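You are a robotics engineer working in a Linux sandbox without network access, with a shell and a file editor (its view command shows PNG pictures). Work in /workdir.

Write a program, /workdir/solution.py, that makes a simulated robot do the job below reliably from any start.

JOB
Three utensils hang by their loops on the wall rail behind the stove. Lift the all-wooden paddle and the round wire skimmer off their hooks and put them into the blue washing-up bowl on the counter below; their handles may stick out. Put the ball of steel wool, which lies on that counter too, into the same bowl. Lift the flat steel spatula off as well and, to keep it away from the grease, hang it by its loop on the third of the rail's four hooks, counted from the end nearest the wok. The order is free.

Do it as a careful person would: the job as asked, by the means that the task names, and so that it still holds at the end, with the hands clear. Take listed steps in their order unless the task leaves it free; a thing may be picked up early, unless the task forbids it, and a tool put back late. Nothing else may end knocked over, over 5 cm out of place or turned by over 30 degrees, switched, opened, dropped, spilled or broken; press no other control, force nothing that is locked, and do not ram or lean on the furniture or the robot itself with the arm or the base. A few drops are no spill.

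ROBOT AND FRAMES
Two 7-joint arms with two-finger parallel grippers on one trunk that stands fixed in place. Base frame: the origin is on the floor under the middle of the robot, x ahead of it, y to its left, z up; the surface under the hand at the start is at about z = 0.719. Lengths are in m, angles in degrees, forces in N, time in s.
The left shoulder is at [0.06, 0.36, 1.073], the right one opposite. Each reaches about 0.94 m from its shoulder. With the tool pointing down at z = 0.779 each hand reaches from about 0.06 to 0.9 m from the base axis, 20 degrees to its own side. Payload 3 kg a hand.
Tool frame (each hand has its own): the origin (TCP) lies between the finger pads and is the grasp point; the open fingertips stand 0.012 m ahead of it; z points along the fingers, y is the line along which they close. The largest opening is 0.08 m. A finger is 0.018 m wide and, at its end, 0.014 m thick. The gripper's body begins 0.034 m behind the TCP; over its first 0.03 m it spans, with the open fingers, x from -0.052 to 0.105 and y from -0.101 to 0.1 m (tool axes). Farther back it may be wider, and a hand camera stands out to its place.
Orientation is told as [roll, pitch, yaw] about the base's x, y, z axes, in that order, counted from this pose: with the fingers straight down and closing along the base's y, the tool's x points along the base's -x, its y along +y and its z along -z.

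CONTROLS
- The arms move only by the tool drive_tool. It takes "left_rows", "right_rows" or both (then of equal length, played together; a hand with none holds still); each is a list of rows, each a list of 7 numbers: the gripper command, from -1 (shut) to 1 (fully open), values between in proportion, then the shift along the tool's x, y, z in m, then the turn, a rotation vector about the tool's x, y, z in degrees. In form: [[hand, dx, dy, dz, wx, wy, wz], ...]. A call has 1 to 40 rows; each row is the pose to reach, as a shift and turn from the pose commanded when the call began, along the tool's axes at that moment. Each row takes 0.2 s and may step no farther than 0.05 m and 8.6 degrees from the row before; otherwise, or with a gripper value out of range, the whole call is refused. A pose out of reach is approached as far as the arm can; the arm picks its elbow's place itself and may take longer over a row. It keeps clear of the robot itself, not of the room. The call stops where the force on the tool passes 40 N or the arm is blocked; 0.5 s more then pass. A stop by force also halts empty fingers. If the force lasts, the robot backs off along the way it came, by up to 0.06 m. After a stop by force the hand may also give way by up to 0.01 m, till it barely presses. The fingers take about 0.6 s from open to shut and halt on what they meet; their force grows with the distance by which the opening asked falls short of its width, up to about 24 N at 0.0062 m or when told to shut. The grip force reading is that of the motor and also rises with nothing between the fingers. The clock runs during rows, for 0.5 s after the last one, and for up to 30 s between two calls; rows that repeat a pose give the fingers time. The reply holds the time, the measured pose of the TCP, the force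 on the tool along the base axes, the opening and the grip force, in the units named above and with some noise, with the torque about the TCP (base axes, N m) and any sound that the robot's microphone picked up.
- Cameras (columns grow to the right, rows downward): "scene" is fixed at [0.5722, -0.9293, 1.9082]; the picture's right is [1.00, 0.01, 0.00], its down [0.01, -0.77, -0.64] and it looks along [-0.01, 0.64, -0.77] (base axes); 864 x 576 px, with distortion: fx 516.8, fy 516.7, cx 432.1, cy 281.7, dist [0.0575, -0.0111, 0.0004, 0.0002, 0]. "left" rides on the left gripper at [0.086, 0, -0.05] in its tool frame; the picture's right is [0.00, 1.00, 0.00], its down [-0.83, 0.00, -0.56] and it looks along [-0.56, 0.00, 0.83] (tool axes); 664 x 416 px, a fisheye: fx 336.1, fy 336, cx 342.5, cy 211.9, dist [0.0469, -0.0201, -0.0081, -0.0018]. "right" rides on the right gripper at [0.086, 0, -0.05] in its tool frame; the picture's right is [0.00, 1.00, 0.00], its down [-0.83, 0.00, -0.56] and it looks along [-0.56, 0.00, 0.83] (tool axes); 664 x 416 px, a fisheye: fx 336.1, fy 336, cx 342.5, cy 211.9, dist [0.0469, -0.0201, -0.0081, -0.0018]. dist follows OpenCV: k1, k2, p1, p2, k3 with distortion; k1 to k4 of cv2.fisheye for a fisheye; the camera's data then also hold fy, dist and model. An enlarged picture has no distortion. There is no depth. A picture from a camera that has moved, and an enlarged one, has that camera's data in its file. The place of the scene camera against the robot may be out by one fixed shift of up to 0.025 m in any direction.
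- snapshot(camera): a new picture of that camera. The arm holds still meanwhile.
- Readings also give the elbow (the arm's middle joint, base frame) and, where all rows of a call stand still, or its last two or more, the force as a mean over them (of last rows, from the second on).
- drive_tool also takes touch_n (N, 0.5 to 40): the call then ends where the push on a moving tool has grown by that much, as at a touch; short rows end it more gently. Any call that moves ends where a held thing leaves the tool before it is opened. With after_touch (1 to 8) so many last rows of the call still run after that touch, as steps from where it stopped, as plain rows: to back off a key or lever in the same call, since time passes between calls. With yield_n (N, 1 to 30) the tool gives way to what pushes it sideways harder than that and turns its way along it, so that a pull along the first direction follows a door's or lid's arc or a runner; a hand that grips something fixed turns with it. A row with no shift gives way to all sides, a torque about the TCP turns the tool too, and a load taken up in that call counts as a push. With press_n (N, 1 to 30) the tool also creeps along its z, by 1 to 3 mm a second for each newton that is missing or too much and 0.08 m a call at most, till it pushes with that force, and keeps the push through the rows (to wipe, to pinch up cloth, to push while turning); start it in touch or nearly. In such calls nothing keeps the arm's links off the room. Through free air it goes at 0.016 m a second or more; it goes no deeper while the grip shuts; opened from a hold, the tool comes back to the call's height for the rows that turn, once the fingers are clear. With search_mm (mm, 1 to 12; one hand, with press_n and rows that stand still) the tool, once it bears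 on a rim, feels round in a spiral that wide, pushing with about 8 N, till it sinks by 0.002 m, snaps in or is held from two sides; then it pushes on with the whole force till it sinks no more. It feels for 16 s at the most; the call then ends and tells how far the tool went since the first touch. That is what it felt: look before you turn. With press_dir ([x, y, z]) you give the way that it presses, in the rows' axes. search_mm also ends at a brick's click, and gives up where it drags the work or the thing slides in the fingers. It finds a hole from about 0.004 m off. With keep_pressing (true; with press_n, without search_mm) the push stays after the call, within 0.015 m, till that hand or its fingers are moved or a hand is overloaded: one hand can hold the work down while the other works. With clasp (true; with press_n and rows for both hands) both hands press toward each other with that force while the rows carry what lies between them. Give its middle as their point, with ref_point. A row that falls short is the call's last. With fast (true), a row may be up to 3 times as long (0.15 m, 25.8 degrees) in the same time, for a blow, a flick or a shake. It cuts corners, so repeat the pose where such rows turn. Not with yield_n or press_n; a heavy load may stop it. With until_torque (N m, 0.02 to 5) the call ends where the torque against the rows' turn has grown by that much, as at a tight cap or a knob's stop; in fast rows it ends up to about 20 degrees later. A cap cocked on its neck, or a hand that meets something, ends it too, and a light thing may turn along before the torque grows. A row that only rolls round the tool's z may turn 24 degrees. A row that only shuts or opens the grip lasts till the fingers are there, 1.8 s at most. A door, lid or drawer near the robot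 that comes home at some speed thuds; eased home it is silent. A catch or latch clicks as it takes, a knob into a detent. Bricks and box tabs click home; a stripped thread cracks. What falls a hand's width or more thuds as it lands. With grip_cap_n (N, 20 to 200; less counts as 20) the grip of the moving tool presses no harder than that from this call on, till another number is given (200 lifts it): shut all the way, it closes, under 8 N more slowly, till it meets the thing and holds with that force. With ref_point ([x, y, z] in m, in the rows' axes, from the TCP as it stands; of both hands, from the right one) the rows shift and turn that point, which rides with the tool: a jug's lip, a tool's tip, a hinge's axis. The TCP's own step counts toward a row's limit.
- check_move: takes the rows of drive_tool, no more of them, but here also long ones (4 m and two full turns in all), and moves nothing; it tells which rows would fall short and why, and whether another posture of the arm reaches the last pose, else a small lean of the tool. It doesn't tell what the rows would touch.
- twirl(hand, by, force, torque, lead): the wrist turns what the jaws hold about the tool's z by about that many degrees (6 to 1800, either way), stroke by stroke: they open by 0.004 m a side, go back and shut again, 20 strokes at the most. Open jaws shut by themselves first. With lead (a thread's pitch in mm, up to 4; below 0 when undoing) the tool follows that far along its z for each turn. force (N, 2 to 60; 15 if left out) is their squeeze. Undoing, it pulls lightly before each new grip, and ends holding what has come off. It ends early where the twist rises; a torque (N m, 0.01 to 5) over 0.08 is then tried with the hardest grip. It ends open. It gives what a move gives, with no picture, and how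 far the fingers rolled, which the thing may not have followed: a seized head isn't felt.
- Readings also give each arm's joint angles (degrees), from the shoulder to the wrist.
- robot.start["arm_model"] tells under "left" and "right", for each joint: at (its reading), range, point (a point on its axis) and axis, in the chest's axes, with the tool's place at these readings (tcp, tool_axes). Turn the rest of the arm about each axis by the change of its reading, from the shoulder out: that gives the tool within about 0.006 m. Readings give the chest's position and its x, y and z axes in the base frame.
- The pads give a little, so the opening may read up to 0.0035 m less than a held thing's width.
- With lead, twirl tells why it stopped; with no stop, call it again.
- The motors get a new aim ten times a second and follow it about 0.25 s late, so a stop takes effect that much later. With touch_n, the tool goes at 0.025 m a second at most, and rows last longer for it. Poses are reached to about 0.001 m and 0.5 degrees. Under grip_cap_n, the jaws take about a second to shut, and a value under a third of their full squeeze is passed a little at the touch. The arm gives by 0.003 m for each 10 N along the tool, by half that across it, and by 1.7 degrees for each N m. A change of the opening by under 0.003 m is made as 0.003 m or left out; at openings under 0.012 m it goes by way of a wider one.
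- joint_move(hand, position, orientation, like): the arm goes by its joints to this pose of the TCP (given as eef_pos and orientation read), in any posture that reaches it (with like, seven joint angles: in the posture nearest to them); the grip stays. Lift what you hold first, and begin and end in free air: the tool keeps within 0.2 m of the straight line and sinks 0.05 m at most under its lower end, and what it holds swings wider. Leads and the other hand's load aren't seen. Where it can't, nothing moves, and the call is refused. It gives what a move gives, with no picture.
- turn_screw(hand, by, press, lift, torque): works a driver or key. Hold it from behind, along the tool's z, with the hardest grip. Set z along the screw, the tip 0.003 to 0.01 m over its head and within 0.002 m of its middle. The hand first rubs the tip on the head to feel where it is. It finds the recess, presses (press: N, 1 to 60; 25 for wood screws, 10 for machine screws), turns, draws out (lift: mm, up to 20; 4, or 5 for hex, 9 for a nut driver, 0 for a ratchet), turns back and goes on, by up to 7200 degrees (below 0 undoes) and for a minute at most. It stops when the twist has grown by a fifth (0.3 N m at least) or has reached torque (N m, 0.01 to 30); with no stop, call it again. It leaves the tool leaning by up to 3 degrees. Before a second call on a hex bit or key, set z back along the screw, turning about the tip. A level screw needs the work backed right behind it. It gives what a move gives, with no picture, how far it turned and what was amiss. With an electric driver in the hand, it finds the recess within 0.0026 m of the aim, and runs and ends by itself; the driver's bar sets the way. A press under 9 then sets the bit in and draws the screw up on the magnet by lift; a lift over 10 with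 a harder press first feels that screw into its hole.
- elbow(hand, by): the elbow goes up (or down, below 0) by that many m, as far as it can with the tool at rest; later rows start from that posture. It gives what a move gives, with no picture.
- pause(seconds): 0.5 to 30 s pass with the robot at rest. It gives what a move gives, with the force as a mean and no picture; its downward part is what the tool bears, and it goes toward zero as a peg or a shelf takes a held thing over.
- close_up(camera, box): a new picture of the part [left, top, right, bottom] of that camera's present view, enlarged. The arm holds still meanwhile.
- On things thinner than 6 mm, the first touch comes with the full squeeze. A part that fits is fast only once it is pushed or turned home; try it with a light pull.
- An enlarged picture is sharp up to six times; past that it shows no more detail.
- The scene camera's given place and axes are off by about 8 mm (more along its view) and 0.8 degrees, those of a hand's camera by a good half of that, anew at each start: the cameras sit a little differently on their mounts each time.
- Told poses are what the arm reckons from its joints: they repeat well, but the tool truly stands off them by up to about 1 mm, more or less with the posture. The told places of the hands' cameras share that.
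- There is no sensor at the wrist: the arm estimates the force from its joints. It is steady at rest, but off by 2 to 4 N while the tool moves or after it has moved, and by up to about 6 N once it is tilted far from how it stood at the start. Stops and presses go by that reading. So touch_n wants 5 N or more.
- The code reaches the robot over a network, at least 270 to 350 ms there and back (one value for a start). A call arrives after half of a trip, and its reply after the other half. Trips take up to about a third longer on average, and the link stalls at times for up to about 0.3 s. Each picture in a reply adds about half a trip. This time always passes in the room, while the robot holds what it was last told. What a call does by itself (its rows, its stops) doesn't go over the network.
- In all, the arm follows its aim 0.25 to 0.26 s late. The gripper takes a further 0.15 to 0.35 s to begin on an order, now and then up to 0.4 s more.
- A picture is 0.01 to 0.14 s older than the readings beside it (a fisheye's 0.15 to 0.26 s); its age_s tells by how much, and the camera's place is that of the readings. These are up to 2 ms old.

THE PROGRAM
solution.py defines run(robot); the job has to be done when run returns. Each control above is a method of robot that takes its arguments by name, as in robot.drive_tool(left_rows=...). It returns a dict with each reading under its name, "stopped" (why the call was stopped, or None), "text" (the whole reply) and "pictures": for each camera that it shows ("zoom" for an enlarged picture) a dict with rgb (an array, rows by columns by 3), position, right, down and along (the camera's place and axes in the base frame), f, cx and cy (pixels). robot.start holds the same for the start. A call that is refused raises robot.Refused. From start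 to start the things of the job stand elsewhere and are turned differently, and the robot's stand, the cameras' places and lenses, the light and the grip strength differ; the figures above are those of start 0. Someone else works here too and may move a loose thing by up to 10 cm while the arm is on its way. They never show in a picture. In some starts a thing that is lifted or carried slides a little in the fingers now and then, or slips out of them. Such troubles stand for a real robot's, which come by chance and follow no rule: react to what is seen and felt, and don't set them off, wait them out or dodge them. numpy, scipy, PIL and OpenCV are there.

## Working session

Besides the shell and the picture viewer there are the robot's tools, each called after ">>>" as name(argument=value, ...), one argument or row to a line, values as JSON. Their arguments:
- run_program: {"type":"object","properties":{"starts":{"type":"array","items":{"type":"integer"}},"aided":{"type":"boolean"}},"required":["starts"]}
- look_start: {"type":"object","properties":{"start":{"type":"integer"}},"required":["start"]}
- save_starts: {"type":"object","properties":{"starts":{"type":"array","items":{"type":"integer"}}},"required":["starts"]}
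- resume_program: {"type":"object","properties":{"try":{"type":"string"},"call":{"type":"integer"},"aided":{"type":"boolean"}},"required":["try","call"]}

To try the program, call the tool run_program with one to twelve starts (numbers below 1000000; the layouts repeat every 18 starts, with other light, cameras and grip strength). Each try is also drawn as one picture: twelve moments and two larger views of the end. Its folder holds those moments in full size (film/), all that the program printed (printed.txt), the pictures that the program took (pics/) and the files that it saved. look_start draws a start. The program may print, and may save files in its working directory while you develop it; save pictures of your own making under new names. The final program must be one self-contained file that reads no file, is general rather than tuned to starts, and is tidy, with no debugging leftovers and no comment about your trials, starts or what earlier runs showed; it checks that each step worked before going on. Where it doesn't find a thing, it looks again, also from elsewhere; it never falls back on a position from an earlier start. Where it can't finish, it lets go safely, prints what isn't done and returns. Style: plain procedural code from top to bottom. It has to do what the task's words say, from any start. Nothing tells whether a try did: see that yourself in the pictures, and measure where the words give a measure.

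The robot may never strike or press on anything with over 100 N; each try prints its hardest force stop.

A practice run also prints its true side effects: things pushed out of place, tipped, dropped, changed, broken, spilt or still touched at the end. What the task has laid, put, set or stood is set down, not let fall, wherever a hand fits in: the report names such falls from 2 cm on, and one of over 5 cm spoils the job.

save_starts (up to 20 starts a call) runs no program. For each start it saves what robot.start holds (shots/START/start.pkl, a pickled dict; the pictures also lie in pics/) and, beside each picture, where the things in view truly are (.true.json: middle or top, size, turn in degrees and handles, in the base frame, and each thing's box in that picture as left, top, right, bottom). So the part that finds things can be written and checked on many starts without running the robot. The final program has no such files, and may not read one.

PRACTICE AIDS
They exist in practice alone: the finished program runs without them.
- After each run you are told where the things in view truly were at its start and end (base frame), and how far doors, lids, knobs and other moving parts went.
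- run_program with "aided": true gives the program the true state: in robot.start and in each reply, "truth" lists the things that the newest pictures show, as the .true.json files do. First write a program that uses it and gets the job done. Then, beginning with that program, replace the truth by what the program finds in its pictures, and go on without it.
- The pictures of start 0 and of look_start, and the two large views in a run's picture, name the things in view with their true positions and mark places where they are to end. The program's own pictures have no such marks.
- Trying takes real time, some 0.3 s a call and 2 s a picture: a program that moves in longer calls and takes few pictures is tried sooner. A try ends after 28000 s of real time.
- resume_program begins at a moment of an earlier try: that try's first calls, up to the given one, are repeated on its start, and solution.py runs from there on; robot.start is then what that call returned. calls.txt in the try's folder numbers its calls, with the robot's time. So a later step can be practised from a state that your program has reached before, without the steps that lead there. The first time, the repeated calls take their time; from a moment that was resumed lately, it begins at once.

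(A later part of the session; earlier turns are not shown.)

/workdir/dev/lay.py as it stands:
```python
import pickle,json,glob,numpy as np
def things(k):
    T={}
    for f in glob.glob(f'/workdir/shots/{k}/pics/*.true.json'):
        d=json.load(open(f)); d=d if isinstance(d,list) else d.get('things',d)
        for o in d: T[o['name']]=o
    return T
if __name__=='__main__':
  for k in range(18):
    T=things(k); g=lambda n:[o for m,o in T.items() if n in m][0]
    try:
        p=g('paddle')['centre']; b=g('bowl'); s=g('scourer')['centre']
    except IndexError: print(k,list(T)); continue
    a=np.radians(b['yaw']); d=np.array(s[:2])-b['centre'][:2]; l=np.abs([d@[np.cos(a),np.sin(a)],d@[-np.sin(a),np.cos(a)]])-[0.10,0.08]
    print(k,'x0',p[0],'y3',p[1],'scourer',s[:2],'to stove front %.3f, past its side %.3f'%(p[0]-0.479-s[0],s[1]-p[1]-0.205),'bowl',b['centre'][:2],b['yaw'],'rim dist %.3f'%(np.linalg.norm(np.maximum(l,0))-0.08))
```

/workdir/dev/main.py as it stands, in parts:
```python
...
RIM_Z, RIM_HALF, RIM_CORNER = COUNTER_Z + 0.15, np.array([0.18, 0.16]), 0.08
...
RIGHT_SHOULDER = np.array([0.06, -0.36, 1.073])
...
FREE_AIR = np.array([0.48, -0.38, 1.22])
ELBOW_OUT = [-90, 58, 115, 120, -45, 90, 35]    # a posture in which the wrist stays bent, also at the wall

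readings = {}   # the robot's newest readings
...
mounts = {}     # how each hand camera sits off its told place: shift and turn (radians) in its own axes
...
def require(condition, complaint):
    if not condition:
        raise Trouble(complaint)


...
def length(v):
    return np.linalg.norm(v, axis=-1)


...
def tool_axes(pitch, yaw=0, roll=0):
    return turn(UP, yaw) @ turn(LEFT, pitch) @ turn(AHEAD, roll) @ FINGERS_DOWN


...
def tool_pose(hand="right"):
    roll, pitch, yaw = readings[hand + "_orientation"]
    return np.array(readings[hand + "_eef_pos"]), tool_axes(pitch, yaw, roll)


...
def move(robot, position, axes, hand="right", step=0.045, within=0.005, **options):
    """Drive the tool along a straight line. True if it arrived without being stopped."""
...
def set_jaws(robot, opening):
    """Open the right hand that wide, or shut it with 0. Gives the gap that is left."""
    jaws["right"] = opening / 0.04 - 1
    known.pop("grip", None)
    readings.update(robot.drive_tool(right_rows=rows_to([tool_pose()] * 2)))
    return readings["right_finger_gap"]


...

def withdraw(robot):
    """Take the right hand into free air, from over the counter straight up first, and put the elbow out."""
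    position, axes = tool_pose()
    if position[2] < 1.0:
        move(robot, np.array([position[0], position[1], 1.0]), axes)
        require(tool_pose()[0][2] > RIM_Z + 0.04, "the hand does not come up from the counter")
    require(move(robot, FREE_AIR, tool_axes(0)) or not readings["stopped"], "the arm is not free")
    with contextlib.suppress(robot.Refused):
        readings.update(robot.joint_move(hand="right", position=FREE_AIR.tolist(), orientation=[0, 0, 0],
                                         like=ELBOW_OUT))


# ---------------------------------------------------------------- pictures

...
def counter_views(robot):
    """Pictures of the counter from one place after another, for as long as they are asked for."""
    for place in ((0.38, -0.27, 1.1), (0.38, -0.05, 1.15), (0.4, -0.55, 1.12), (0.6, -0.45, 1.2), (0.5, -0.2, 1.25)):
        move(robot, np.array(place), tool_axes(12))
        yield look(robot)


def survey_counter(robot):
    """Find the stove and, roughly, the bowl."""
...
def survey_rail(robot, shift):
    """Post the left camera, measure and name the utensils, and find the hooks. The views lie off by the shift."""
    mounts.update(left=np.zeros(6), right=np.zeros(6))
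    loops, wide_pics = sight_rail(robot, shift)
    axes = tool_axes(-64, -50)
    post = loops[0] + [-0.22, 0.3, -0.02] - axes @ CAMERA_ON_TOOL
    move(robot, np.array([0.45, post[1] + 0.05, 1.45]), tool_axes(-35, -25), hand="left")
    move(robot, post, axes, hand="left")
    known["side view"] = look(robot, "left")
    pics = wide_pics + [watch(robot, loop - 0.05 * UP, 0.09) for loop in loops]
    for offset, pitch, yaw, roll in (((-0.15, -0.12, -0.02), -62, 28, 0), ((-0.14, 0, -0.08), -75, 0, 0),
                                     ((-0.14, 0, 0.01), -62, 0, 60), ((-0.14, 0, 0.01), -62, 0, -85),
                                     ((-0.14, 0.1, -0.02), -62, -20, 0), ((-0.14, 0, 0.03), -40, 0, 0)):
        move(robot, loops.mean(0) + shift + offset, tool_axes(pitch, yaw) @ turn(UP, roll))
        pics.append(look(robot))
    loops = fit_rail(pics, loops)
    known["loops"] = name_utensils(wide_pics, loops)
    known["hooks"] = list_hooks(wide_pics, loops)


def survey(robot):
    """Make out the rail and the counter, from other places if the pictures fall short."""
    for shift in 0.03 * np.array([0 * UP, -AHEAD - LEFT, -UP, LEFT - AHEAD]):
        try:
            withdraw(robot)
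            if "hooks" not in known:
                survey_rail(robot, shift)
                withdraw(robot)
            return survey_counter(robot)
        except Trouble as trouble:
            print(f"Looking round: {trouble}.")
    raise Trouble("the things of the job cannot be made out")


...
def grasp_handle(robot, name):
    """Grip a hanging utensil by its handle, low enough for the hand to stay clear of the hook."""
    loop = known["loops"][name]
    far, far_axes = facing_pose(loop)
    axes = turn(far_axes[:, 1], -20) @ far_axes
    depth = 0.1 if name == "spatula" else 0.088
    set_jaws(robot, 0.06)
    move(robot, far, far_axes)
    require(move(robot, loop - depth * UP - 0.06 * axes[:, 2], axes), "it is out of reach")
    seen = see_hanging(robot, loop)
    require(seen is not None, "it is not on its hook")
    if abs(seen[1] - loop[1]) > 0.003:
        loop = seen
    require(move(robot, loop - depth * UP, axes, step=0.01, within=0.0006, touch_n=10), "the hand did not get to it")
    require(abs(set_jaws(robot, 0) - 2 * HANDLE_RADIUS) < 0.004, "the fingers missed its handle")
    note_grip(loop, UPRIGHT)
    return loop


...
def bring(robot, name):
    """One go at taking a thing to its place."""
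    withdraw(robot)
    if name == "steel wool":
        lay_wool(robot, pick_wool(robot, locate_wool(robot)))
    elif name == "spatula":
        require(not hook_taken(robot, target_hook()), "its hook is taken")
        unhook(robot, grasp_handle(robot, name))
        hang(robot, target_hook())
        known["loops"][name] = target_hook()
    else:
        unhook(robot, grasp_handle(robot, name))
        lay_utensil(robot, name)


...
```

View /workdir/runs/012_start25/film.png

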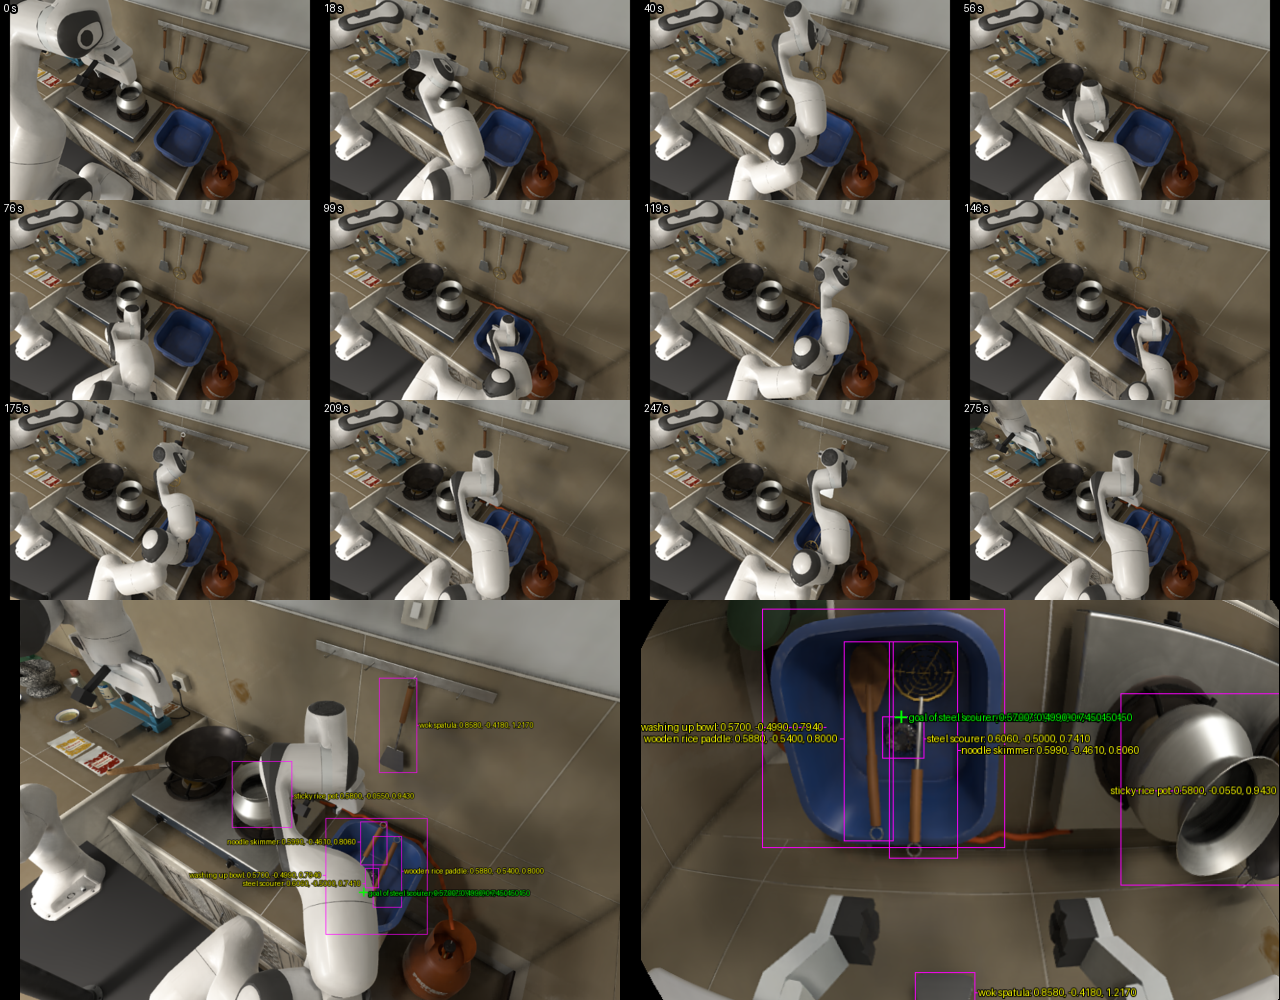

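```bash
cd /workdir && for r in 13 28; do cat runs/012_start$r/log.txt | cut -c1-200 | sed 's/F \[[^]]*\] //' | grep -v "^ " | grep -v snapshot | sed -n 27,56p; done; cat runs/012_start14/log.txt | cut -c1-200 | sed 's/F \[[^]]*\] //' | grep -v "^ " | grep -v snapshot | sed -n 27,60p; grep -h "grasp_handle/set_jaws" runs/012_start14/log.txt | cut -c1-200
```

```text
39 settle/bring/pick_wool t 62.6 [0.3558, -0.2706, 0.7866] [0.0, -0.4, 0.0] gap 0.08 q [-122, -11, 153, 166, 53, 6, -21]  
41 settle/bring/pick_wool t 65.8 [0.3546, -0.2707, 0.7419] [0.0, 0.1, 0.0] gap 0.08 q [-114, -26, 151, 156, 89, 13, -50]  
42 settle/bring/pick_wool/set_jaws t 67.9 [0.3546, -0.2707, 0.7418] [0.0, 0.1, 0.0] gap 0.0424 q [-115, -26, 151, 156, 89, 13, -50]  
43 settle/bring/pick_wool t 69.3 [0.3563, -0.271, 0.7869] [0.0, 0.2, 0.0] gap 0.0412 q [-98, -16, 132, 164, 67, 13, -31]  
44 settle/bring/pick_wool t 72.3 [0.3565, -0.272, 0.9367] [0.0, 0.2, 0.0] gap 0.0412 q [-29, -44, 55, 167, 46, 53, -16]  
45 settle/bring/pick_wool/withdraw t 73.5 [0.3556, -0.272, 1.0001] [0.0, 0.2, 0.1] gap 0.0412 q [-28, -54, 46, 163, 40, 66, -15]  
46 settle/bring/pick_wool/withdraw t 76.5 [0.4787, -0.3784, 1.2203] [0.1, -0.3, 0.0] gap 0.0412 q [-48, -32, 34, 122, 18, 86, -19]  
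46 settle/bring/pick_wool/withdraw joint_move REFUSED it found no way there; nothing moved
47 settle/bring/lay_wool/locate_bowl t 79.4 [0.6587, -0.4256, 1.1497] [0.0, 13.0, 0.0] gap 0.0412 q [-44, 23, 49, 82, -16, 96, 4]  
49 settle/bring/lay_wool t 82.1 [0.6845, -0.4163, 0.9409] [-0.1, 0.1, 14.9] gap 0.0412 q [-47, 30, 47, 108, -27, 54, -2]  
50 settle/bring/lay_wool t 89.0 [0.6851, -0.4156, 0.7899] [-0.1, 0.1, 14.9] gap 0.0412 q [-39, 46, 35, 106, -39, 41, 4]  
51 settle/bring/lay_wool t 92.5 [0.6855, -0.4158, 0.7449] [-0.1, 0.1, 14.9] gap 0.0412 q [-36, 51, 32, 104, -42, 38, 6] STOP stopped in row 13 (right hand): the force on the tool c
52 settle/bring/lay_wool/set_jaws t 94.3 [0.6855, -0.4158, 0.7449] [-0.1, 0.1, 14.9] gap 0.08 q [-36, 51, 32, 104, -42, 38, 6]  
53 settle/bring/lay_wool t 96.4 [0.6842, -0.4175, 0.9944] [0.3, -0.3, 15.0] gap 0.08 q [-48, 25, 48, 106, -21, 58, -6]  
54 settle/in_place/wool_in_bowl/locate_bowl t 98.0 [0.6727, -0.425, 1.1507] [0.0, 12.9, 0.0] gap 0.08 q [-40, 26, 46, 78, -17, 97, 5]  
56 settle/bring/withdraw t 101.4 [0.4807, -0.3804, 1.2198] [-0.1, 0.1, 0.3] gap 0.08 q [-51, -33, 36, 121, 19, 86, -21]  
57 settle/bring/withdraw t 106.7 [0.4802, -0.3805, 1.2199] [-0.1, 0.1, 0.1] gap 0.08 q [-100, 56, 129, 119, -41, 101, 36]  
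58 settle/bring/grasp_handle/set_jaws t 108.3 [0.4799, -0.3803, 1.2198] [-0.1, 0.1, 0.1] gap 0.06 q [-100, 56, 129, 119, -41, 101, 36]  
59 settle/bring/grasp_handle t 110.9 [0.7353, -0.4217, 1.2869] [0.5, -60.2, -2.7] gap 0.06 q [-86, 54, 106, 108, -91, 42, 48]  
60 settle/bring/grasp_handle t 112.3 [0.8458, -0.4195, 1.2982] [-2.3, -79.7, 0.5] gap 0.06 q [-64, 60, 91, 86, -121, 28, 62]  
62 settle/bring/grasp_handle t 116.1 [0.9055, -0.4225, 1.2877] [1.0, -80.2, -3.1] gap 0.06 q [-51, 65, 86, 68, -118, 25, 54]  
63 settle/bring/grasp_handle t 117.1 [0.9055, -0.4217, 1.2879] [0.9, -80.2, -3.1] gap 0.06 q [-51, 65, 86, 68, -118, 25, 54]  
64 settle/bring/grasp_handle/set_jaws t 118.9 [0.9054, -0.4217, 1.2881] [1.0, -80.2, -3.1] gap 0.018 q [-51, 65, 86, 68, -118, 25, 54]  
65 settle/bring/unhook/follow_hook/carry t 120.2 [0.9054, -0.4215, 1.292] [0.9, -80.2, -3.1] gap 0.018 q [-50, 65, 86, 68, -118, 25, 53]  
66 settle/bring/unhook/follow_hook/carry t 123.0 [0.8679, -0.4215, 1.2971] [-1.5, -64.8, -0.6] gap 0.018 q [-58, 60, 92, 78, -97, 41, 39]  
67 settle/bring/unhook/follow_hook/carry t 125.2 [0.8428, -0.4226, 1.3023] [-1.1, -54.4, -1.3] gap 0.018 q [-60, 58, 96, 79, -86, 53, 32]  
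68 settle/bring/unhook/follow_hook/carry t 127.5 [0.821, -0.4212, 1.3211] [-1.4, -44.2, -0.9] gap 0.018 q [-57, 55, 99, 73, -78, 67, 26]  
69 settle/bring/unhook/follow_hook/carry t 129.1 [0.8127, -0.422, 1.3337] [-1.3, -44.2, -1.0] gap 0.018 q [-58, 54, 100, 73, -77, 68, 26]  
70 settle/bring/unhook/check_grip/watch close_up
71 settle/bring/unhook/carry t 131.9 [0.7825, -0.4214, 1.3336] [-1.4, -44.2, -1.0] gap 0.018 q [-66, 53, 104, 82, -75, 67, 29]  
39 settle/bring/pick_wool t 59.5 [0.3221, -0.262, 0.9364] [-0.1, 5.0, 0.0] gap 0.08 q [-108, 59, 117, 168, -52, 68, 59]  
40 settle/bring/pick_wool t 62.7 [0.3218, -0.2617, 0.7867] [0.0, 5.0, 0.0] gap 0.08 q [-34, 9, 43, 171, -34, 9, 42]  
42 settle/bring/pick_wool t 66.0 [0.3183, -0.2627, 0.7415] [0.0, 5.0, -0.1] gap 0.08 q [-6, 21, 8, 163, -67, 3, 70]  
43 settle/bring/pick_wool/set_jaws t 68.1 [0.3181, -0.2627, 0.7418] [0.0, 5.0, -0.1] gap 0.0485 q [-6, 21, 8, 163, -67, 3, 70]  
44 settle/bring/pick_wool t 69.7 [0.3215, -0.2623, 0.7871] [-0.1, 5.0, -0.1] gap 0.0419 q [-33, 8, 42, 171, -32, 9, 41]  
45 settle/bring/pick_wool t 72.3 [0.3221, -0.2627, 0.9374] [0.4, 4.9, 0.5] gap 0.0417 q [-6, -38, 31, 171, 27, 51, 0]  
46 settle/bring/pick_wool/withdraw t 73.5 [0.322, -0.2627, 0.9998] [0.2, 4.9, 0.4] gap 0.0417 q [-6, -47, 27, 166, 23, 64, 1]  
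47 settle/bring/pick_wool/withdraw t 75.9 [0.4801, -0.3807, 1.2196] [0.2, 0.0, -0.1] gap 0.0417 q [-21, -26, 14, 122, 6, 83, -8]  
47 settle/bring/pick_wool/withdraw joint_move REFUSED it found no way there; nothing moved
48 settle/bring/lay_wool/locate_bowl t 78.7 [0.5945, -0.4024, 1.1512] [-0.1, 13.1, -0.2] gap 0.0417 q [-21, 4, 17, 100, -2, 90, -3]  
50 settle/bring/lay_wool t 82.1 [0.6185, -0.4101, 0.9393] [-0.1, -2.2, -9.7] gap 0.0417 q [-19, 12, 14, 126, -5, 41, 8]  
51 settle/bring/lay_wool t 89.0 [0.6173, -0.4086, 0.7903] [-0.1, -2.1, -10.2] gap 0.0416 q [-18, 30, 11, 125, -15, 24, 16]  
52 settle/bring/lay_wool t 92.6 [0.6186, -0.4087, 0.7462] [-0.1, -2.1, -10.2] gap 0.0417 q [-16, 37, 9, 123, -16, 19, 17] STOP stopped in row 13 (right hand): the force on the tool 
53 settle/bring/lay_wool/set_jaws t 94.3 [0.6178, -0.4087, 0.7461] [-0.1, -2.1, -10.2] gap 0.0797 q [-16, 36, 9, 123, -16, 19, 17]  
54 settle/bring/lay_wool t 96.3 [0.6182, -0.4106, 0.9958] [0.4, -1.6, -9.8] gap 0.0797 q [-22, 6, 17, 123, -2, 49, 6]  
55 settle/in_place/wool_in_bowl/locate_bowl t 98.1 [0.6028, -0.4019, 1.1501] [-0.3, 12.8, -0.2] gap 0.0797 q [-20, 6, 17, 98, -3, 90, -3]  
57 settle/bring/withdraw t 100.7 [0.48, -0.3811, 1.2199] [-0.1, 0.0, 0.2] gap 0.0797 q [-22, -26, 16, 122, 7, 83, -9]  
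58 settle/bring/withdraw t 105.4 [0.4796, -0.3803, 1.2202] [-0.2, 0.1, 0.0] gap 0.0797 q [-100, 56, 129, 119, -41, 102, 36]  
59 settle/bring/grasp_handle/set_jaws t 106.9 [0.4795, -0.3802, 1.22] [-0.1, 0.2, 0.1] gap 0.0597 q [-100, 56, 129, 119, -41, 102, 36]  
60 settle/bring/grasp_handle t 109.5 [0.6862, -0.42, 1.2884] [0.4, -60.0, -2.3] gap 0.0597 q [-95, 58, 113, 117, -92, 45, 49]  
61 settle/bring/grasp_handle t 111.7 [0.7969, -0.4194, 1.3008] [-1.2, -80.2, -1.4] gap 0.0597 q [-74, 60, 98, 98, -125, 31, 68]  
63 settle/bring/grasp_handle t 116.3 [0.8555, -0.4188, 1.2892] [1.5, -80.1, -3.4] gap 0.0597 q [-62, 63, 92, 84, -124, 28, 62]  
64 settle/bring/grasp_handle t 117.3 [0.8563, -0.4199, 1.2908] [-1.4, -80.1, -1.1] gap 0.0597 q [-62, 62, 91, 84, -124, 29, 62]  
65 settle/bring/grasp_handle/set_jaws t 119.2 [0.8563, -0.42, 1.2907] [-1.2, -80.1, -1.2] gap 0.0183 q [-62, 62, 91, 84, -124, 29, 62]  
66 settle/bring/unhook/follow_hook/carry t 120.5 [0.8559, -0.4195, 1.295] [-1.3, -80.0, -1.2] gap 0.0183 q [-62, 63, 92, 84, -123, 30, 61]  
67 settle/bring/unhook/follow_hook/carry t 123.3 [0.819, -0.4204, 1.299] [-1.8, -65.2, -0.3] gap 0.0183 q [-69, 58, 97, 91, -99, 41, 45]  
68 settle/bring/unhook/follow_hook/carry t 125.6 [0.7939, -0.42, 1.3058] [-2.1, -53.9, -0.4] gap 0.0183 q [-70, 57, 102, 91, -86, 54, 36]  
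69 settle/bring/unhook/follow_hook/carry t 127.8 [0.7723, -0.4194, 1.3231] [-1.8, -44.1, -0.4] gap 0.0183 q [-69, 54, 105, 86, -76, 66, 30]  
70 settle/bring/unhook/follow_hook/carry t 129.5 [0.7634, -0.4211, 1.336] [-2.5, -44.2, -0.4] gap 0.0183 q [-70, 53, 106, 86, -75, 67, 30]  
71 settle/bring/unhook/check_grip/watch close_up
39 settle/bring/pick_wool t 63.2 [0.429, -0.455, 0.7868] [-0.2, -0.1, -0.1] gap 0.08 q [-107, 70, 74, 150, -93, 66, 41]  
41 settle/bring/pick_wool t 64.7 [0.4296, -0.4558, 0.787] [0.2, 0.2, -0.1] gap 0.08 q [-107, 71, 74, 150, -93, 66, 40]  
42 settle/bring/pick_wool t 66.2 [0.4295, -0.456, 0.9374] [0.2, 0.0, 0.3] gap 0.08 q [-118, 69, 102, 152, -70, 77, 34]  
43 settle/bring/pick_wool/withdraw t 67.4 [0.4288, -0.456, 1.0] [0.2, 0.0, 0.3] gap 0.08 q [-119, 69, 112, 149, -61, 83, 32]  
44 settle/bring/pick_wool/withdraw t 69.4 [0.4803, -0.3796, 1.2205] [-0.3, 0.0, 0.2] gap 0.08 q [-102, 54, 129, 119, -40, 100, 34]  
45 settle/bring/pick_wool/withdraw t 70.5 [0.4805, -0.3801, 1.22] [-0.3, 0.0, 0.2] gap 0.08 q [-100, 56, 129, 119, -41, 101, 36]  
The steel wool: the steel wool is not in the hand.
46 settle/let_go/withdraw t 71.4 [0.4793, -0.3796, 1.2199] [0.4, -0.1, -0.3] gap 0.08 q [-101, 56, 129, 119, -41, 101, 36]  
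47 settle/let_go/withdraw t 72.5 [0.4801, -0.3807, 1.2198] [0.3, -0.1, -0.3] gap 0.08 q [-101, 56, 129, 119, -41, 101, 36]  
48 settle/in_place/wool_in_bowl/locate_bowl t 75.2 [0.7034, -0.4048, 1.1505] [-0.3, 13.0, 0.1] gap 0.08 q [-46, 50, 79, 64, -46, 111, 18]  
50 settle/bring/withdraw t 78.1 [0.4804, -0.3807, 1.2199] [0.0, 0.1, 0.2] gap 0.08 q [-102, 54, 129, 119, -40, 100, 34]  
51 settle/bring/withdraw t 79.9 [0.4801, -0.3794, 1.2198] [-0.1, 0.1, 0.2] gap 0.08 q [-100, 56, 129, 119, -41, 101, 36]  
52 settle/bring/locate_wool/counter_views t 81.7 [0.3799, -0.2707, 1.0995] [0.2, 11.7, -0.3] gap 0.08 q [-100, 58, 129, 142, -32, 92, 51]  
54 settle/bring/locate_wool t 84.6 [0.4535, -0.5176, 1.1012] [0.1, 10.3, 0.0] gap 0.08 q [-111, 64, 116, 126, -50, 103, 23]  
55 settle/bring/locate_wool t 86.0 [0.4529, -0.5177, 0.9697] [-0.3, 10.2, 0.3] gap 0.08 q [-111, 68, 102, 136, -62, 91, 26]  
57 settle/bring/pick_wool/plan_wool_grasp/in_reach every row is in reach
58 settle/bring/pick_wool/set_jaws t 88.6 [0.4527, -0.5181, 0.9699] [-0.3, 9.9, 0.3] gap 0.08 q [-111, 68, 102, 136, -62, 91, 26]  
59 settle/bring/pick_wool t 89.8 [0.4337, -0.5197, 0.937] [0.0, 0.1, 0.0] gap 0.08 q [-121, 73, 100, 147, -72, 81, 26]  
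60 settle/bring/pick_wool t 92.2 [0.4333, -0.5183, 0.787] [0.0, 0.1, 0.0] gap 0.08 q [-114, 76, 75, 146, -94, 70, 31]  
62 settle/bring/pick_wool t 95.5 [0.4334, -0.5195, 0.742] [0.0, 0.1, 0.0] gap 0.08 q [-111, 78, 68, 143, -100, 68, 32]  
63 settle/bring/pick_wool/set_jaws t 97.6 [0.4336, -0.5197, 0.7417] [0.2, -0.1, 0.0] gap 0.0378 q [-111, 78, 68, 143, -100, 67, 32]  
64 settle/bring/pick_wool t 99.0 [0.4333, -0.5195, 0.7874] [0.2, -0.1, 0.0] gap 0.0374 q [-114, 76, 75, 146, -94, 70, 31]  
65 settle/bring/pick_wool t 100.6 [0.4328, -0.518, 0.9365] [-0.2, 0.1, -0.4] gap 0.0374 q [-121, 73, 100, 147, -73, 81, 27]  
66 settle/bring/pick_wool/withdraw t 101.7 [0.4334, -0.5187, 1.0003] [-0.2, 0.0, -0.4] gap 0.0374 q [-122, 73, 110, 144, -64, 87, 26]  
67 settle/bring/pick_wool/withdraw t 103.8 [0.4792, -0.3788, 1.2202] [0.0, 0.0, 0.1] gap 0.0374 q [-101, 55, 129, 119, -40, 100, 35]  
68 settle/bring/pick_wool/withdraw t 104.9 [0.48, -0.3796, 1.2199] [0.0, 0.0, 0.1] gap 0.0374 q [-100, 56, 129, 119, -41, 101, 36]  
69 settle/bring/lay_wool/locate_bowl t 107.9 [0.7367, -0.4221, 1.1501] [-0.1, 13.0, -0.2] gap 0.0374 q [-33, 55, 73, 45, -51, 116, 12]  
71 settle/bring/lay_wool t 111.1 [0.7525, -0.4156, 0.94] [0.3, 0.2, 6.0] gap 0.0374 q [-54, 64, 74, 86, -62, 78, 19]  
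72 settle/bring/lay_wool t 118.1 [0.7518, -0.4182, 0.7893] [-0.1, 0.0, 5.9] gap 0.0374 q [-51, 74, 64, 86, -70, 66, 22]  
73 settle/bring/lay_wool t 121.5 [0.7518, -0.4169, 0.7458] [-0.1, 0.0, 5.9] gap 0.0374 q [-49, 78, 61, 84, -73, 64, 22] STOP stopped in row 13 (right hand): the force on the tool cha
74 settle/bring/lay_wool/set_jaws t 123.3 [0.7517, -0.4169, 0.7458] [-0.1, 0.0, 5.9] gap 0.08 q [-49, 78, 61, 84, -73, 64, 22]  
75 settle/bring/lay_wool t 125.3 [0.7507, -0.4171, 0.9962] [-0.1, -0.3, 6.5] gap 0.08 q [-55, 60, 78, 85, -59, 82, 18]  
76 settle/in_place/wool_in_bowl/locate_bowl t 126.9 [0.7375, -0.4215, 1.1495] [0.2, 12.7, -0.3] gap 0.08 q [-34, 55, 74, 46, -51, 116, 13]  
78 settle/bring/withdraw t 130.0 [0.4808, -0.3797, 1.2219] [-0.2, 0.5, -0.1] gap 0.08 q [-102, 54, 129, 118, -39, 100, 34]  
80 settle/bring/grasp_handle/set_jaws t 132.7 [0.4804, -0.3801, 1.2198] [0.2, 0.2, 0.0] F [-0.6, 1.4, 1.0] gap 0.0597 q [-101, 56, 129, 119, -40, 101, 36]  
86 settle/bring/grasp_handle/set_jaws t 143.8 [0.96, -0.4196, 1.2885] [1.0, -80.2, -2.8] F [1.8, -1.3, 2.5] gap 0.0179 q [-32, 71, 83, 43, -106, 23, 34]  
106 settle/bring/grasp_handle/set_jaws t 184.7 [0.4799, -0.3802, 1.2206] [0.0, 0.2, 0.1] F [-0.9, -0.6, 0.5] gap 0.0601 q [-100, 56, 129, 119, -41, 101, 36]  
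112 settle/bring/grasp_handle/set_jaws t 195.6 [0.9586, -0.2899, 1.29] [0.4, -80.1, 1.5] F [0.5, -2.4, 1.0] gap 0.0179 q [-24, 67, 75, 43, -107, 24, 44]  
134 settle/bring/grasp_handle/set_jaws t 238.4 [0.7886, -0.4192, 1.2879] [-0.7, -59.9, -1.0] F [1.4, -1.5, 0.6] gap 0.0601 q [-75, 54, 98, 97, -90, 42, 43]  
140 settle/bring/grasp_handle/set_jaws t 251.9 [0.9595, -0.1582, 1.2775] [-0.3, -80.1, 6.9] F [2.1, -4.1, 2.4] gap 0.0179 q [16, 63, -14, 28, -4, 11, 17]  
```

```bash
cd /workdir && python dev/lay.py; cat runs/012_start14/log.txt | cut -c1-220 | grep -v snapshot | sed -n '/^132 /,/^165 /p'
```

```text
0 x0 0.858 y3 -0.42 scourer [0.342, -0.567] to stove front 0.037, past its side -0.352 bowl [0.637, -0.428] -91.0 rim dist 0.137
1 x0 0.958 y3 -0.42 scourer [0.413, -0.401] to stove front 0.066, past its side -0.186 bowl [0.695, -0.44] -116.0 rim dist 0.111
2 x0 0.908 y3 -0.37 scourer [0.374, -0.002] to stove front 0.055, past its side 0.163 bowl [0.657, -0.432] -10.0 rim dist 0.308
3 x0 0.958 y3 -0.42 scourer [0.437, -0.111] to stove front 0.042, past its side 0.104 bowl [0.67, -0.361] 0.0 rim dist 0.136
4 x0 0.908 y3 -0.37 scourer [0.375, -0.449] to stove front 0.054, past its side -0.284 bowl [0.637, -0.417] 99.0 rim dist 0.104
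5 x0 0.908 y3 -0.37 scourer [0.39, -0.15] to stove front 0.039, past its side 0.015 bowl [0.627, -0.314] 179.0 rim dist 0.081
6 x0 0.858 y3 -0.37 scourer [0.334, -0.227] to stove front 0.045, past its side -0.062 bowl [0.585, -0.335] -2.0 rim dist 0.076
7 x0 0.858 y3 -0.42 scourer [0.312, -0.279] to stove front 0.067, past its side -0.064 bowl [0.57, -0.499] 0.0 rim dist 0.131
8 x0 0.858 y3 -0.37 scourer [0.367, -0.24] to stove front 0.012, past its side -0.075 bowl [0.633, -0.416] -98.0 rim dist 0.131
9 x0 0.858 y3 -0.42 scourer [0.319, -0.142] to stove front 0.060, past its side 0.073 bowl [0.627, -0.44] 4.0 rim dist 0.223
10 x0 0.858 y3 -0.42 scourer [0.318, -0.26] to stove front 0.061, past its side -0.045 bowl [0.584, -0.403] 81.0 rim dist 0.125
11 x0 0.908 y3 -0.37 scourer [0.374, -0.279] to stove front 0.055, past its side -0.114 bowl [0.657, -0.408] 11.0 rim dist 0.103
12 x0 0.908 y3 -0.37 scourer [0.396, -0.116] to stove front 0.033, past its side 0.049 bowl [0.641, -0.406] 105.0 rim dist 0.177
13 x0 0.908 y3 -0.42 scourer [0.36, -0.27] to stove front 0.069, past its side -0.055 bowl [0.653, -0.426] 106.0 rim dist 0.126
14 x0 0.958 y3 -0.42 scourer [0.43, -0.455] to stove front 0.049, past its side -0.240 bowl [0.718, -0.422] -84.0 rim dist 0.130
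15 x0 0.858 y3 -0.42 scourer [0.319, -0.178] to stove front 0.060, past its side 0.037 bowl [0.54, -0.472] -89.0 rim dist 0.160
16 x0 0.908 y3 -0.37 scourer [0.376, -0.338] to stove front 0.053, past its side -0.173 bowl [0.664, -0.331] 174.0 rim dist 0.106
17 x0 0.908 y3 -0.37 scourer [0.428, -0.31] to stove front 0.001, past its side -0.145 bowl [0.692, -0.382] 96.0 rim dist 0.095
132 settle/bring/hook_taken t 236.4 [0.7883, -0.4195, 1.2874] [-0.7, -59.7, -0.9] F [-0.2, -1.8, 0.3] gap 0.0402 q [-75, 54, 98, 97, -89, 42, 43]  
     > fit_handle None  (0.0s)
134 settle/bring/grasp_handle/set_jaws t 238.4 [0.7886, -0.4192, 1.2879] [-0.7, -59.9, -1.0] F [1.4, -1.5, 0.6] gap 0.0601 q [-75, 54, 98, 97, -90, 42, 43]  
135 settle/bring/grasp_handle t 240.7 [0.7903, -0.1583, 1.2886] [0.2, -60.0, 6.0] F [1.9, -1.2, 2.2] gap 0.0601 q [-47, 47, 91, 90, -93, 47, 56]  
136 settle/bring/grasp_handle t 242.2 [0.9012, -0.1644, 1.2879] [0.7, -79.9, 5.7] F [-0.6, 1.0, 1.2] gap 0.0601 q [-28, 59, 77, 64, -120, 30, 65]  
     > fit_handle (array([ 0.9596, -0.1585,  1.3788]), array([-0.0081, -0.0021,  1.    ]))  (0.0s)
138 settle/bring/grasp_handle t 248.6 [0.9596, -0.1593, 1.2778] [-0.4, -80.1, 6.5] F [2.1, -3.3, 2.4] gap 0.0601 q [15, 64, -13, 25, -7, 12, 18]  
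139 settle/bring/grasp_handle t 249.8 [0.9594, -0.1582, 1.2778] [-0.6, -80.1, 7.2] F [1.8, -3.9, 2.4] gap 0.0601 q [16, 63, -14, 28, -4, 11, 17]  
140 settle/bring/grasp_handle/set_jaws t 251.9 [0.9595, -0.1582, 1.2775] [-0.3, -80.1, 6.9] F [2.1, -4.1, 2.4] gap 0.0179 q [16, 63, -14, 28, -4, 11, 17]  
141 settle/bring/unhook/follow_hook/carry t 253.3 [0.9587, -0.1585, 1.2812] [-0.8, -80.1, 7.4] F [1.9, -3.1, 1.0] gap 0.0179 q [16, 63, -15, 27, -2, 12, 16]  
142 settle/bring/unhook/follow_hook/carry t 256.3 [0.9206, -0.1577, 1.2878] [4.4, -65.0, 2.4] F [2.9, -1.2, -1.5] gap 0.0179 q [20, 41, -12, 56, -1, 19, 12]  
143 settle/bring/unhook/follow_hook/carry t 257.3 [0.9183, -0.1577, 1.2868] [4.5, -65.1, 2.3] F [2.8, -1.5, -0.1] gap 0.0179 q [21, 40, -12, 57, -1, 18, 12]  
144 settle/bring/unhook/follow_hook/carry t 259.5 [0.8916, -0.1584, 1.2937] [4.8, -54.4, 2.1] F [1.4, -0.9, 0.3] gap 0.0179 q [21, 35, -10, 59, 0, 32, 10]  
145 settle/bring/unhook/follow_hook/carry t 261.9 [0.8688, -0.1584, 1.3117] [5.4, -44.1, 1.7] F [3.2, -0.6, 0.0] gap 0.0179 q [19, 36, -9, 49, 2, 51, 10]  
146 settle/bring/unhook/follow_hook/carry t 263.6 [0.8589, -0.158, 1.3264] [5.4, -44.2, 1.8] F [2.0, -1.6, -1.2] gap 0.0179 q [20, 34, -9, 51, 2, 52, 10]  
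147 settle/bring/unhook/check_grip/watch close_up
     > fit_handle (array([ 0.9188, -0.1579,  1.4082]), array([0.5903, 0.0018, 0.8072]))  (0.0s)
     > check_grip None ('loop', array([ 0.9188, -0.1579,  1.4082]), 'lean 36.2', 'in hand', array([-0.1   , -0.0002, -0.017 ]), 'angle -9.7', [('spatula', ([0.822, -0.158, 1.278], -90.0, 36))]) (0.1s)
148 settle/bring/unhook/carry t 266.3 [0.8286, -0.158, 1.326] [5.0, -43.9, 1.5] F [3.9, 1.5, -0.7] gap 0.0179 q [22, 24, -10, 65, -1, 47, 12]  
149 settle/bring/hang/carry t 268.3 [0.8275, -0.4185, 1.325] [5.4, -44.6, 1.7] F [2.2, -1.7, 0.8] gap 0.0179 q [0, 18, -8, 74, 19, 46, -18]  
150 settle/bring/hang/check_grip/watch close_up
     > fit_handle (array([ 0.8852, -0.4187,  1.4064]), array([0.5843, 0.0006, 0.8115]))  (0.0s)
     > check_grip None ('loop', array([ 0.8852, -0.4187,  1.4064]), 'lean 35.8', 'in hand', array([-0.0982, -0.0002, -0.0176]), 'angle -9.7', [('spatula', ([0.791, -0.42, 1.276], -90.0, 36))]) (0.1s)
151 settle/bring/hang/follow_hook/carry t 271.2 [0.8599, -0.421, 1.3255] [5.4, -44.5, 1.7] F [0.3, -0.8, 2.0] gap 0.0179 q [-1, 27, -8, 61, 19, 50, -17]  
152 settle/bring/hang/follow_hook/carry t 272.2 [0.8583, -0.419, 1.3265] [5.4, -44.5, 1.7] F [1.6, -1.9, 0.7] gap 0.0179 q [-1, 26, -8, 62, 19, 50, -17]  
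153 settle/bring/hang/follow_hook/carry t 274.0 [0.8683, -0.4201, 1.312] [5.0, -44.1, 1.9] F [3.5, -1.9, 1.0] gap 0.0179 q [-1, 29, -8, 60, 19, 49, -17]  
154 settle/bring/hang/follow_hook/carry t 276.4 [0.8921, -0.4201, 1.294] [5.1, -54.3, 1.8] F [0.6, -1.3, 1.3] gap 0.0179 q [-2, 29, -5, 67, 24, 32, -23]  
155 settle/bring/hang/follow_hook/carry t 278.7 [0.9187, -0.4205, 1.2862] [4.1, -65.5, 2.4] F [0.6, -0.6, -0.9] gap 0.0179 q [-2, 34, -1, 66, 33, 18, -34]  
156 settle/bring/hang/follow_hook/carry t 281.7 [0.9599, -0.4186, 1.283] [0.3, -80.0, 6.2] F [2.3, -2.5, -1.0] gap 0.0179 q [-7, 48, 13, 49, 39, 6, -49]  
157 settle/bring/hang/rest_on_hook/carry t 283.6 [0.959, -0.4192, 1.2775] [-0.5, -80.1, 7.1] F [1.8, -0.8, 1.0] gap 0.0179 q [-8, 48, 15, 50, 40, 4, -51] STOP stopped in row 6 (right hand): the force on the tool changed 
158 settle/bring/hang/rest_on_hook/check_grip/watch close_up
     > fit_handle (array([ 0.9591, -0.4193,  1.3776]), array([0.0037, 0.0011, 1.    ]))  (0.0s)
     > check_grip None ('loop', array([ 0.9591, -0.4193,  1.3776]), 'lean 0.2', 'in hand', array([-0.0986, -0.0002, -0.0171]), 'angle -9.7', [('spatula', ([0.957, -0.419, 1.217], -90.0, 0))]) (0.1s)
     > rest_on_hook True  (0.1s)
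159 settle/bring/hang/leave_rail/set_jaws t 285.7 [0.9597, -0.4194, 1.277] [-0.8, -80.5, 7.4] F [2.5, -0.2, 1.0] gap 0.0605 q [-9, 48, 16, 50, 40, 4, -52]  
160 settle/bring/hang/leave_rail t 287.1 [0.9014, -0.4259, 1.2876] [-0.9, -80.4, 7.7] F [3.0, -2.2, 2.6] gap 0.0605 q [-26, 35, 39, 73, 51, -5, -72]  
161 settle/in_place/hook_taken t 288.8 [0.7879, -0.4203, 1.2877] [0.2, -60.1, -2.2] F [3.7, -0.8, 0.9] gap 0.0605 q [8, 7, -12, 104, 16, 9, -15]  
     > fit_handle (array([ 0.9589, -0.4182,  1.379 ]), array([-0.0494,  0.005 ,  0.9988]))  (0.0s)
163 in_place/hook_taken t 290.2 [0.7891, -0.4201, 1.2878] [0.1, -60.1, -2.1] F [3.0, -0.9, 1.1] gap 0.0605 q [8, 7, -12, 104, 16, 10, -15]  
     > fit_handle (array([ 0.9589, -0.418 ,  1.3789]), array([-0.0473,  0.0083,  0.9988]))  (0.0s)
165 in_place/utensil_in_bowl/locate_bowl t 293.6 [0.7362, -0.4218, 1.1501] [-0.1, 13.2, 0.0] F [2.0, 0.8, 1.4] gap 0.0605 q [2, 39, -14, 48, 7, 106, -8]  
```

```bash
cd /workdir/dev && python - <<'EOF'
s=open('main.py').read()
def rep(a,b):
    global s
    assert s.count(a)==1,(s.count(a),a)
    s=s.replace(a,b)
rep('''ELBOW_OUT = [-90, 58, 115, 120, -45, 90, 35]    # a posture in which the wrist stays bent, also at the wall
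''','''ELBOW_UP = [0, -25, 0, 120, 0, 85, 0]           # the posture for the counter and for the farthest reach
ELBOW_OUT = [-100, 55, 130, 120, -40, 100, 35]  # the posture that keeps the wrist off its limit at the wall
''')
a=s.index('def withdraw('); b=s.index('# ---------------------------------------------------------------- pictures')
s=s[:a]+'''def withdraw(robot, posture=None):
    """Take the right hand into free air, from over the counter straight up first, and there into a posture."""
    position, axes = tool_pose()
    if position[2] < 1.0:
        move(robot, np.array([position[0], position[1], 1.0]), axes)
        require(tool_pose()[0][2] > RIM_Z + 0.04, "the hand does not come up from the counter")
    require(move(robot, FREE_AIR, tool_axes(0)) or not readings["stopped"], "the arm is not free")
    if posture:
        with contextlib.suppress(robot.Refused):
            readings.update(robot.joint_move(hand="right", position=FREE_AIR.tolist(), orientation=[0, 0, 0],
                                             like=posture))


'''+s[b:]
rep('''            withdraw(robot)
            if "hooks" not in known:
                survey_rail(robot, shift)
                withdraw(robot)
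            return survey_counter(robot)
''','''            if "hooks" not in known:
                survey_rail(robot, shift)
            return survey_counter(robot)
''')
rep('''    mounts.update(left=np.zeros(6), right=np.zeros(6))
    loops, wide_pics''','''    mounts.update(left=np.zeros(6), right=np.zeros(6))
    withdraw(robot, ELBOW_OUT)
    loops, wide_pics''')
rep('''for as long as they are asked for."""
''','''for as long as they are asked for."""
    withdraw(robot, ELBOW_UP)
''')
rep('''    """One go at taking a thing to its place."""
    withdraw(robot)
''','''    """One go at taking a thing to its place."""
''')
rep('''    set_jaws(robot, 0.06)
    move(robot, far, far_axes)
''','''    withdraw(robot, ELBOW_OUT if length(loop - RIGHT_SHOULDER) < 0.96 else ELBOW_UP)
    set_jaws(robot, 0.06)
    move(robot, far, far_axes)
''')
open('main.py','w').write(s)
EOF
grep -n "withdraw" main.py; python -c "import main"; cd .. && cat dev/main.py dev/debug.py > solution.py
```

```text
159:def withdraw(robot, posture=None):
452:    withdraw(robot, ELBOW_UP)
507:    withdraw(robot, ELBOW_OUT)
562:            withdraw(robot)
608:    withdraw(robot)
691:    withdraw(robot, ELBOW_OUT if length(loop - RIGHT_SHOULDER) < 0.96 else ELBOW_UP)
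817:        withdraw(robot)
822:    withdraw(robot)
877:        withdraw(robot)
```

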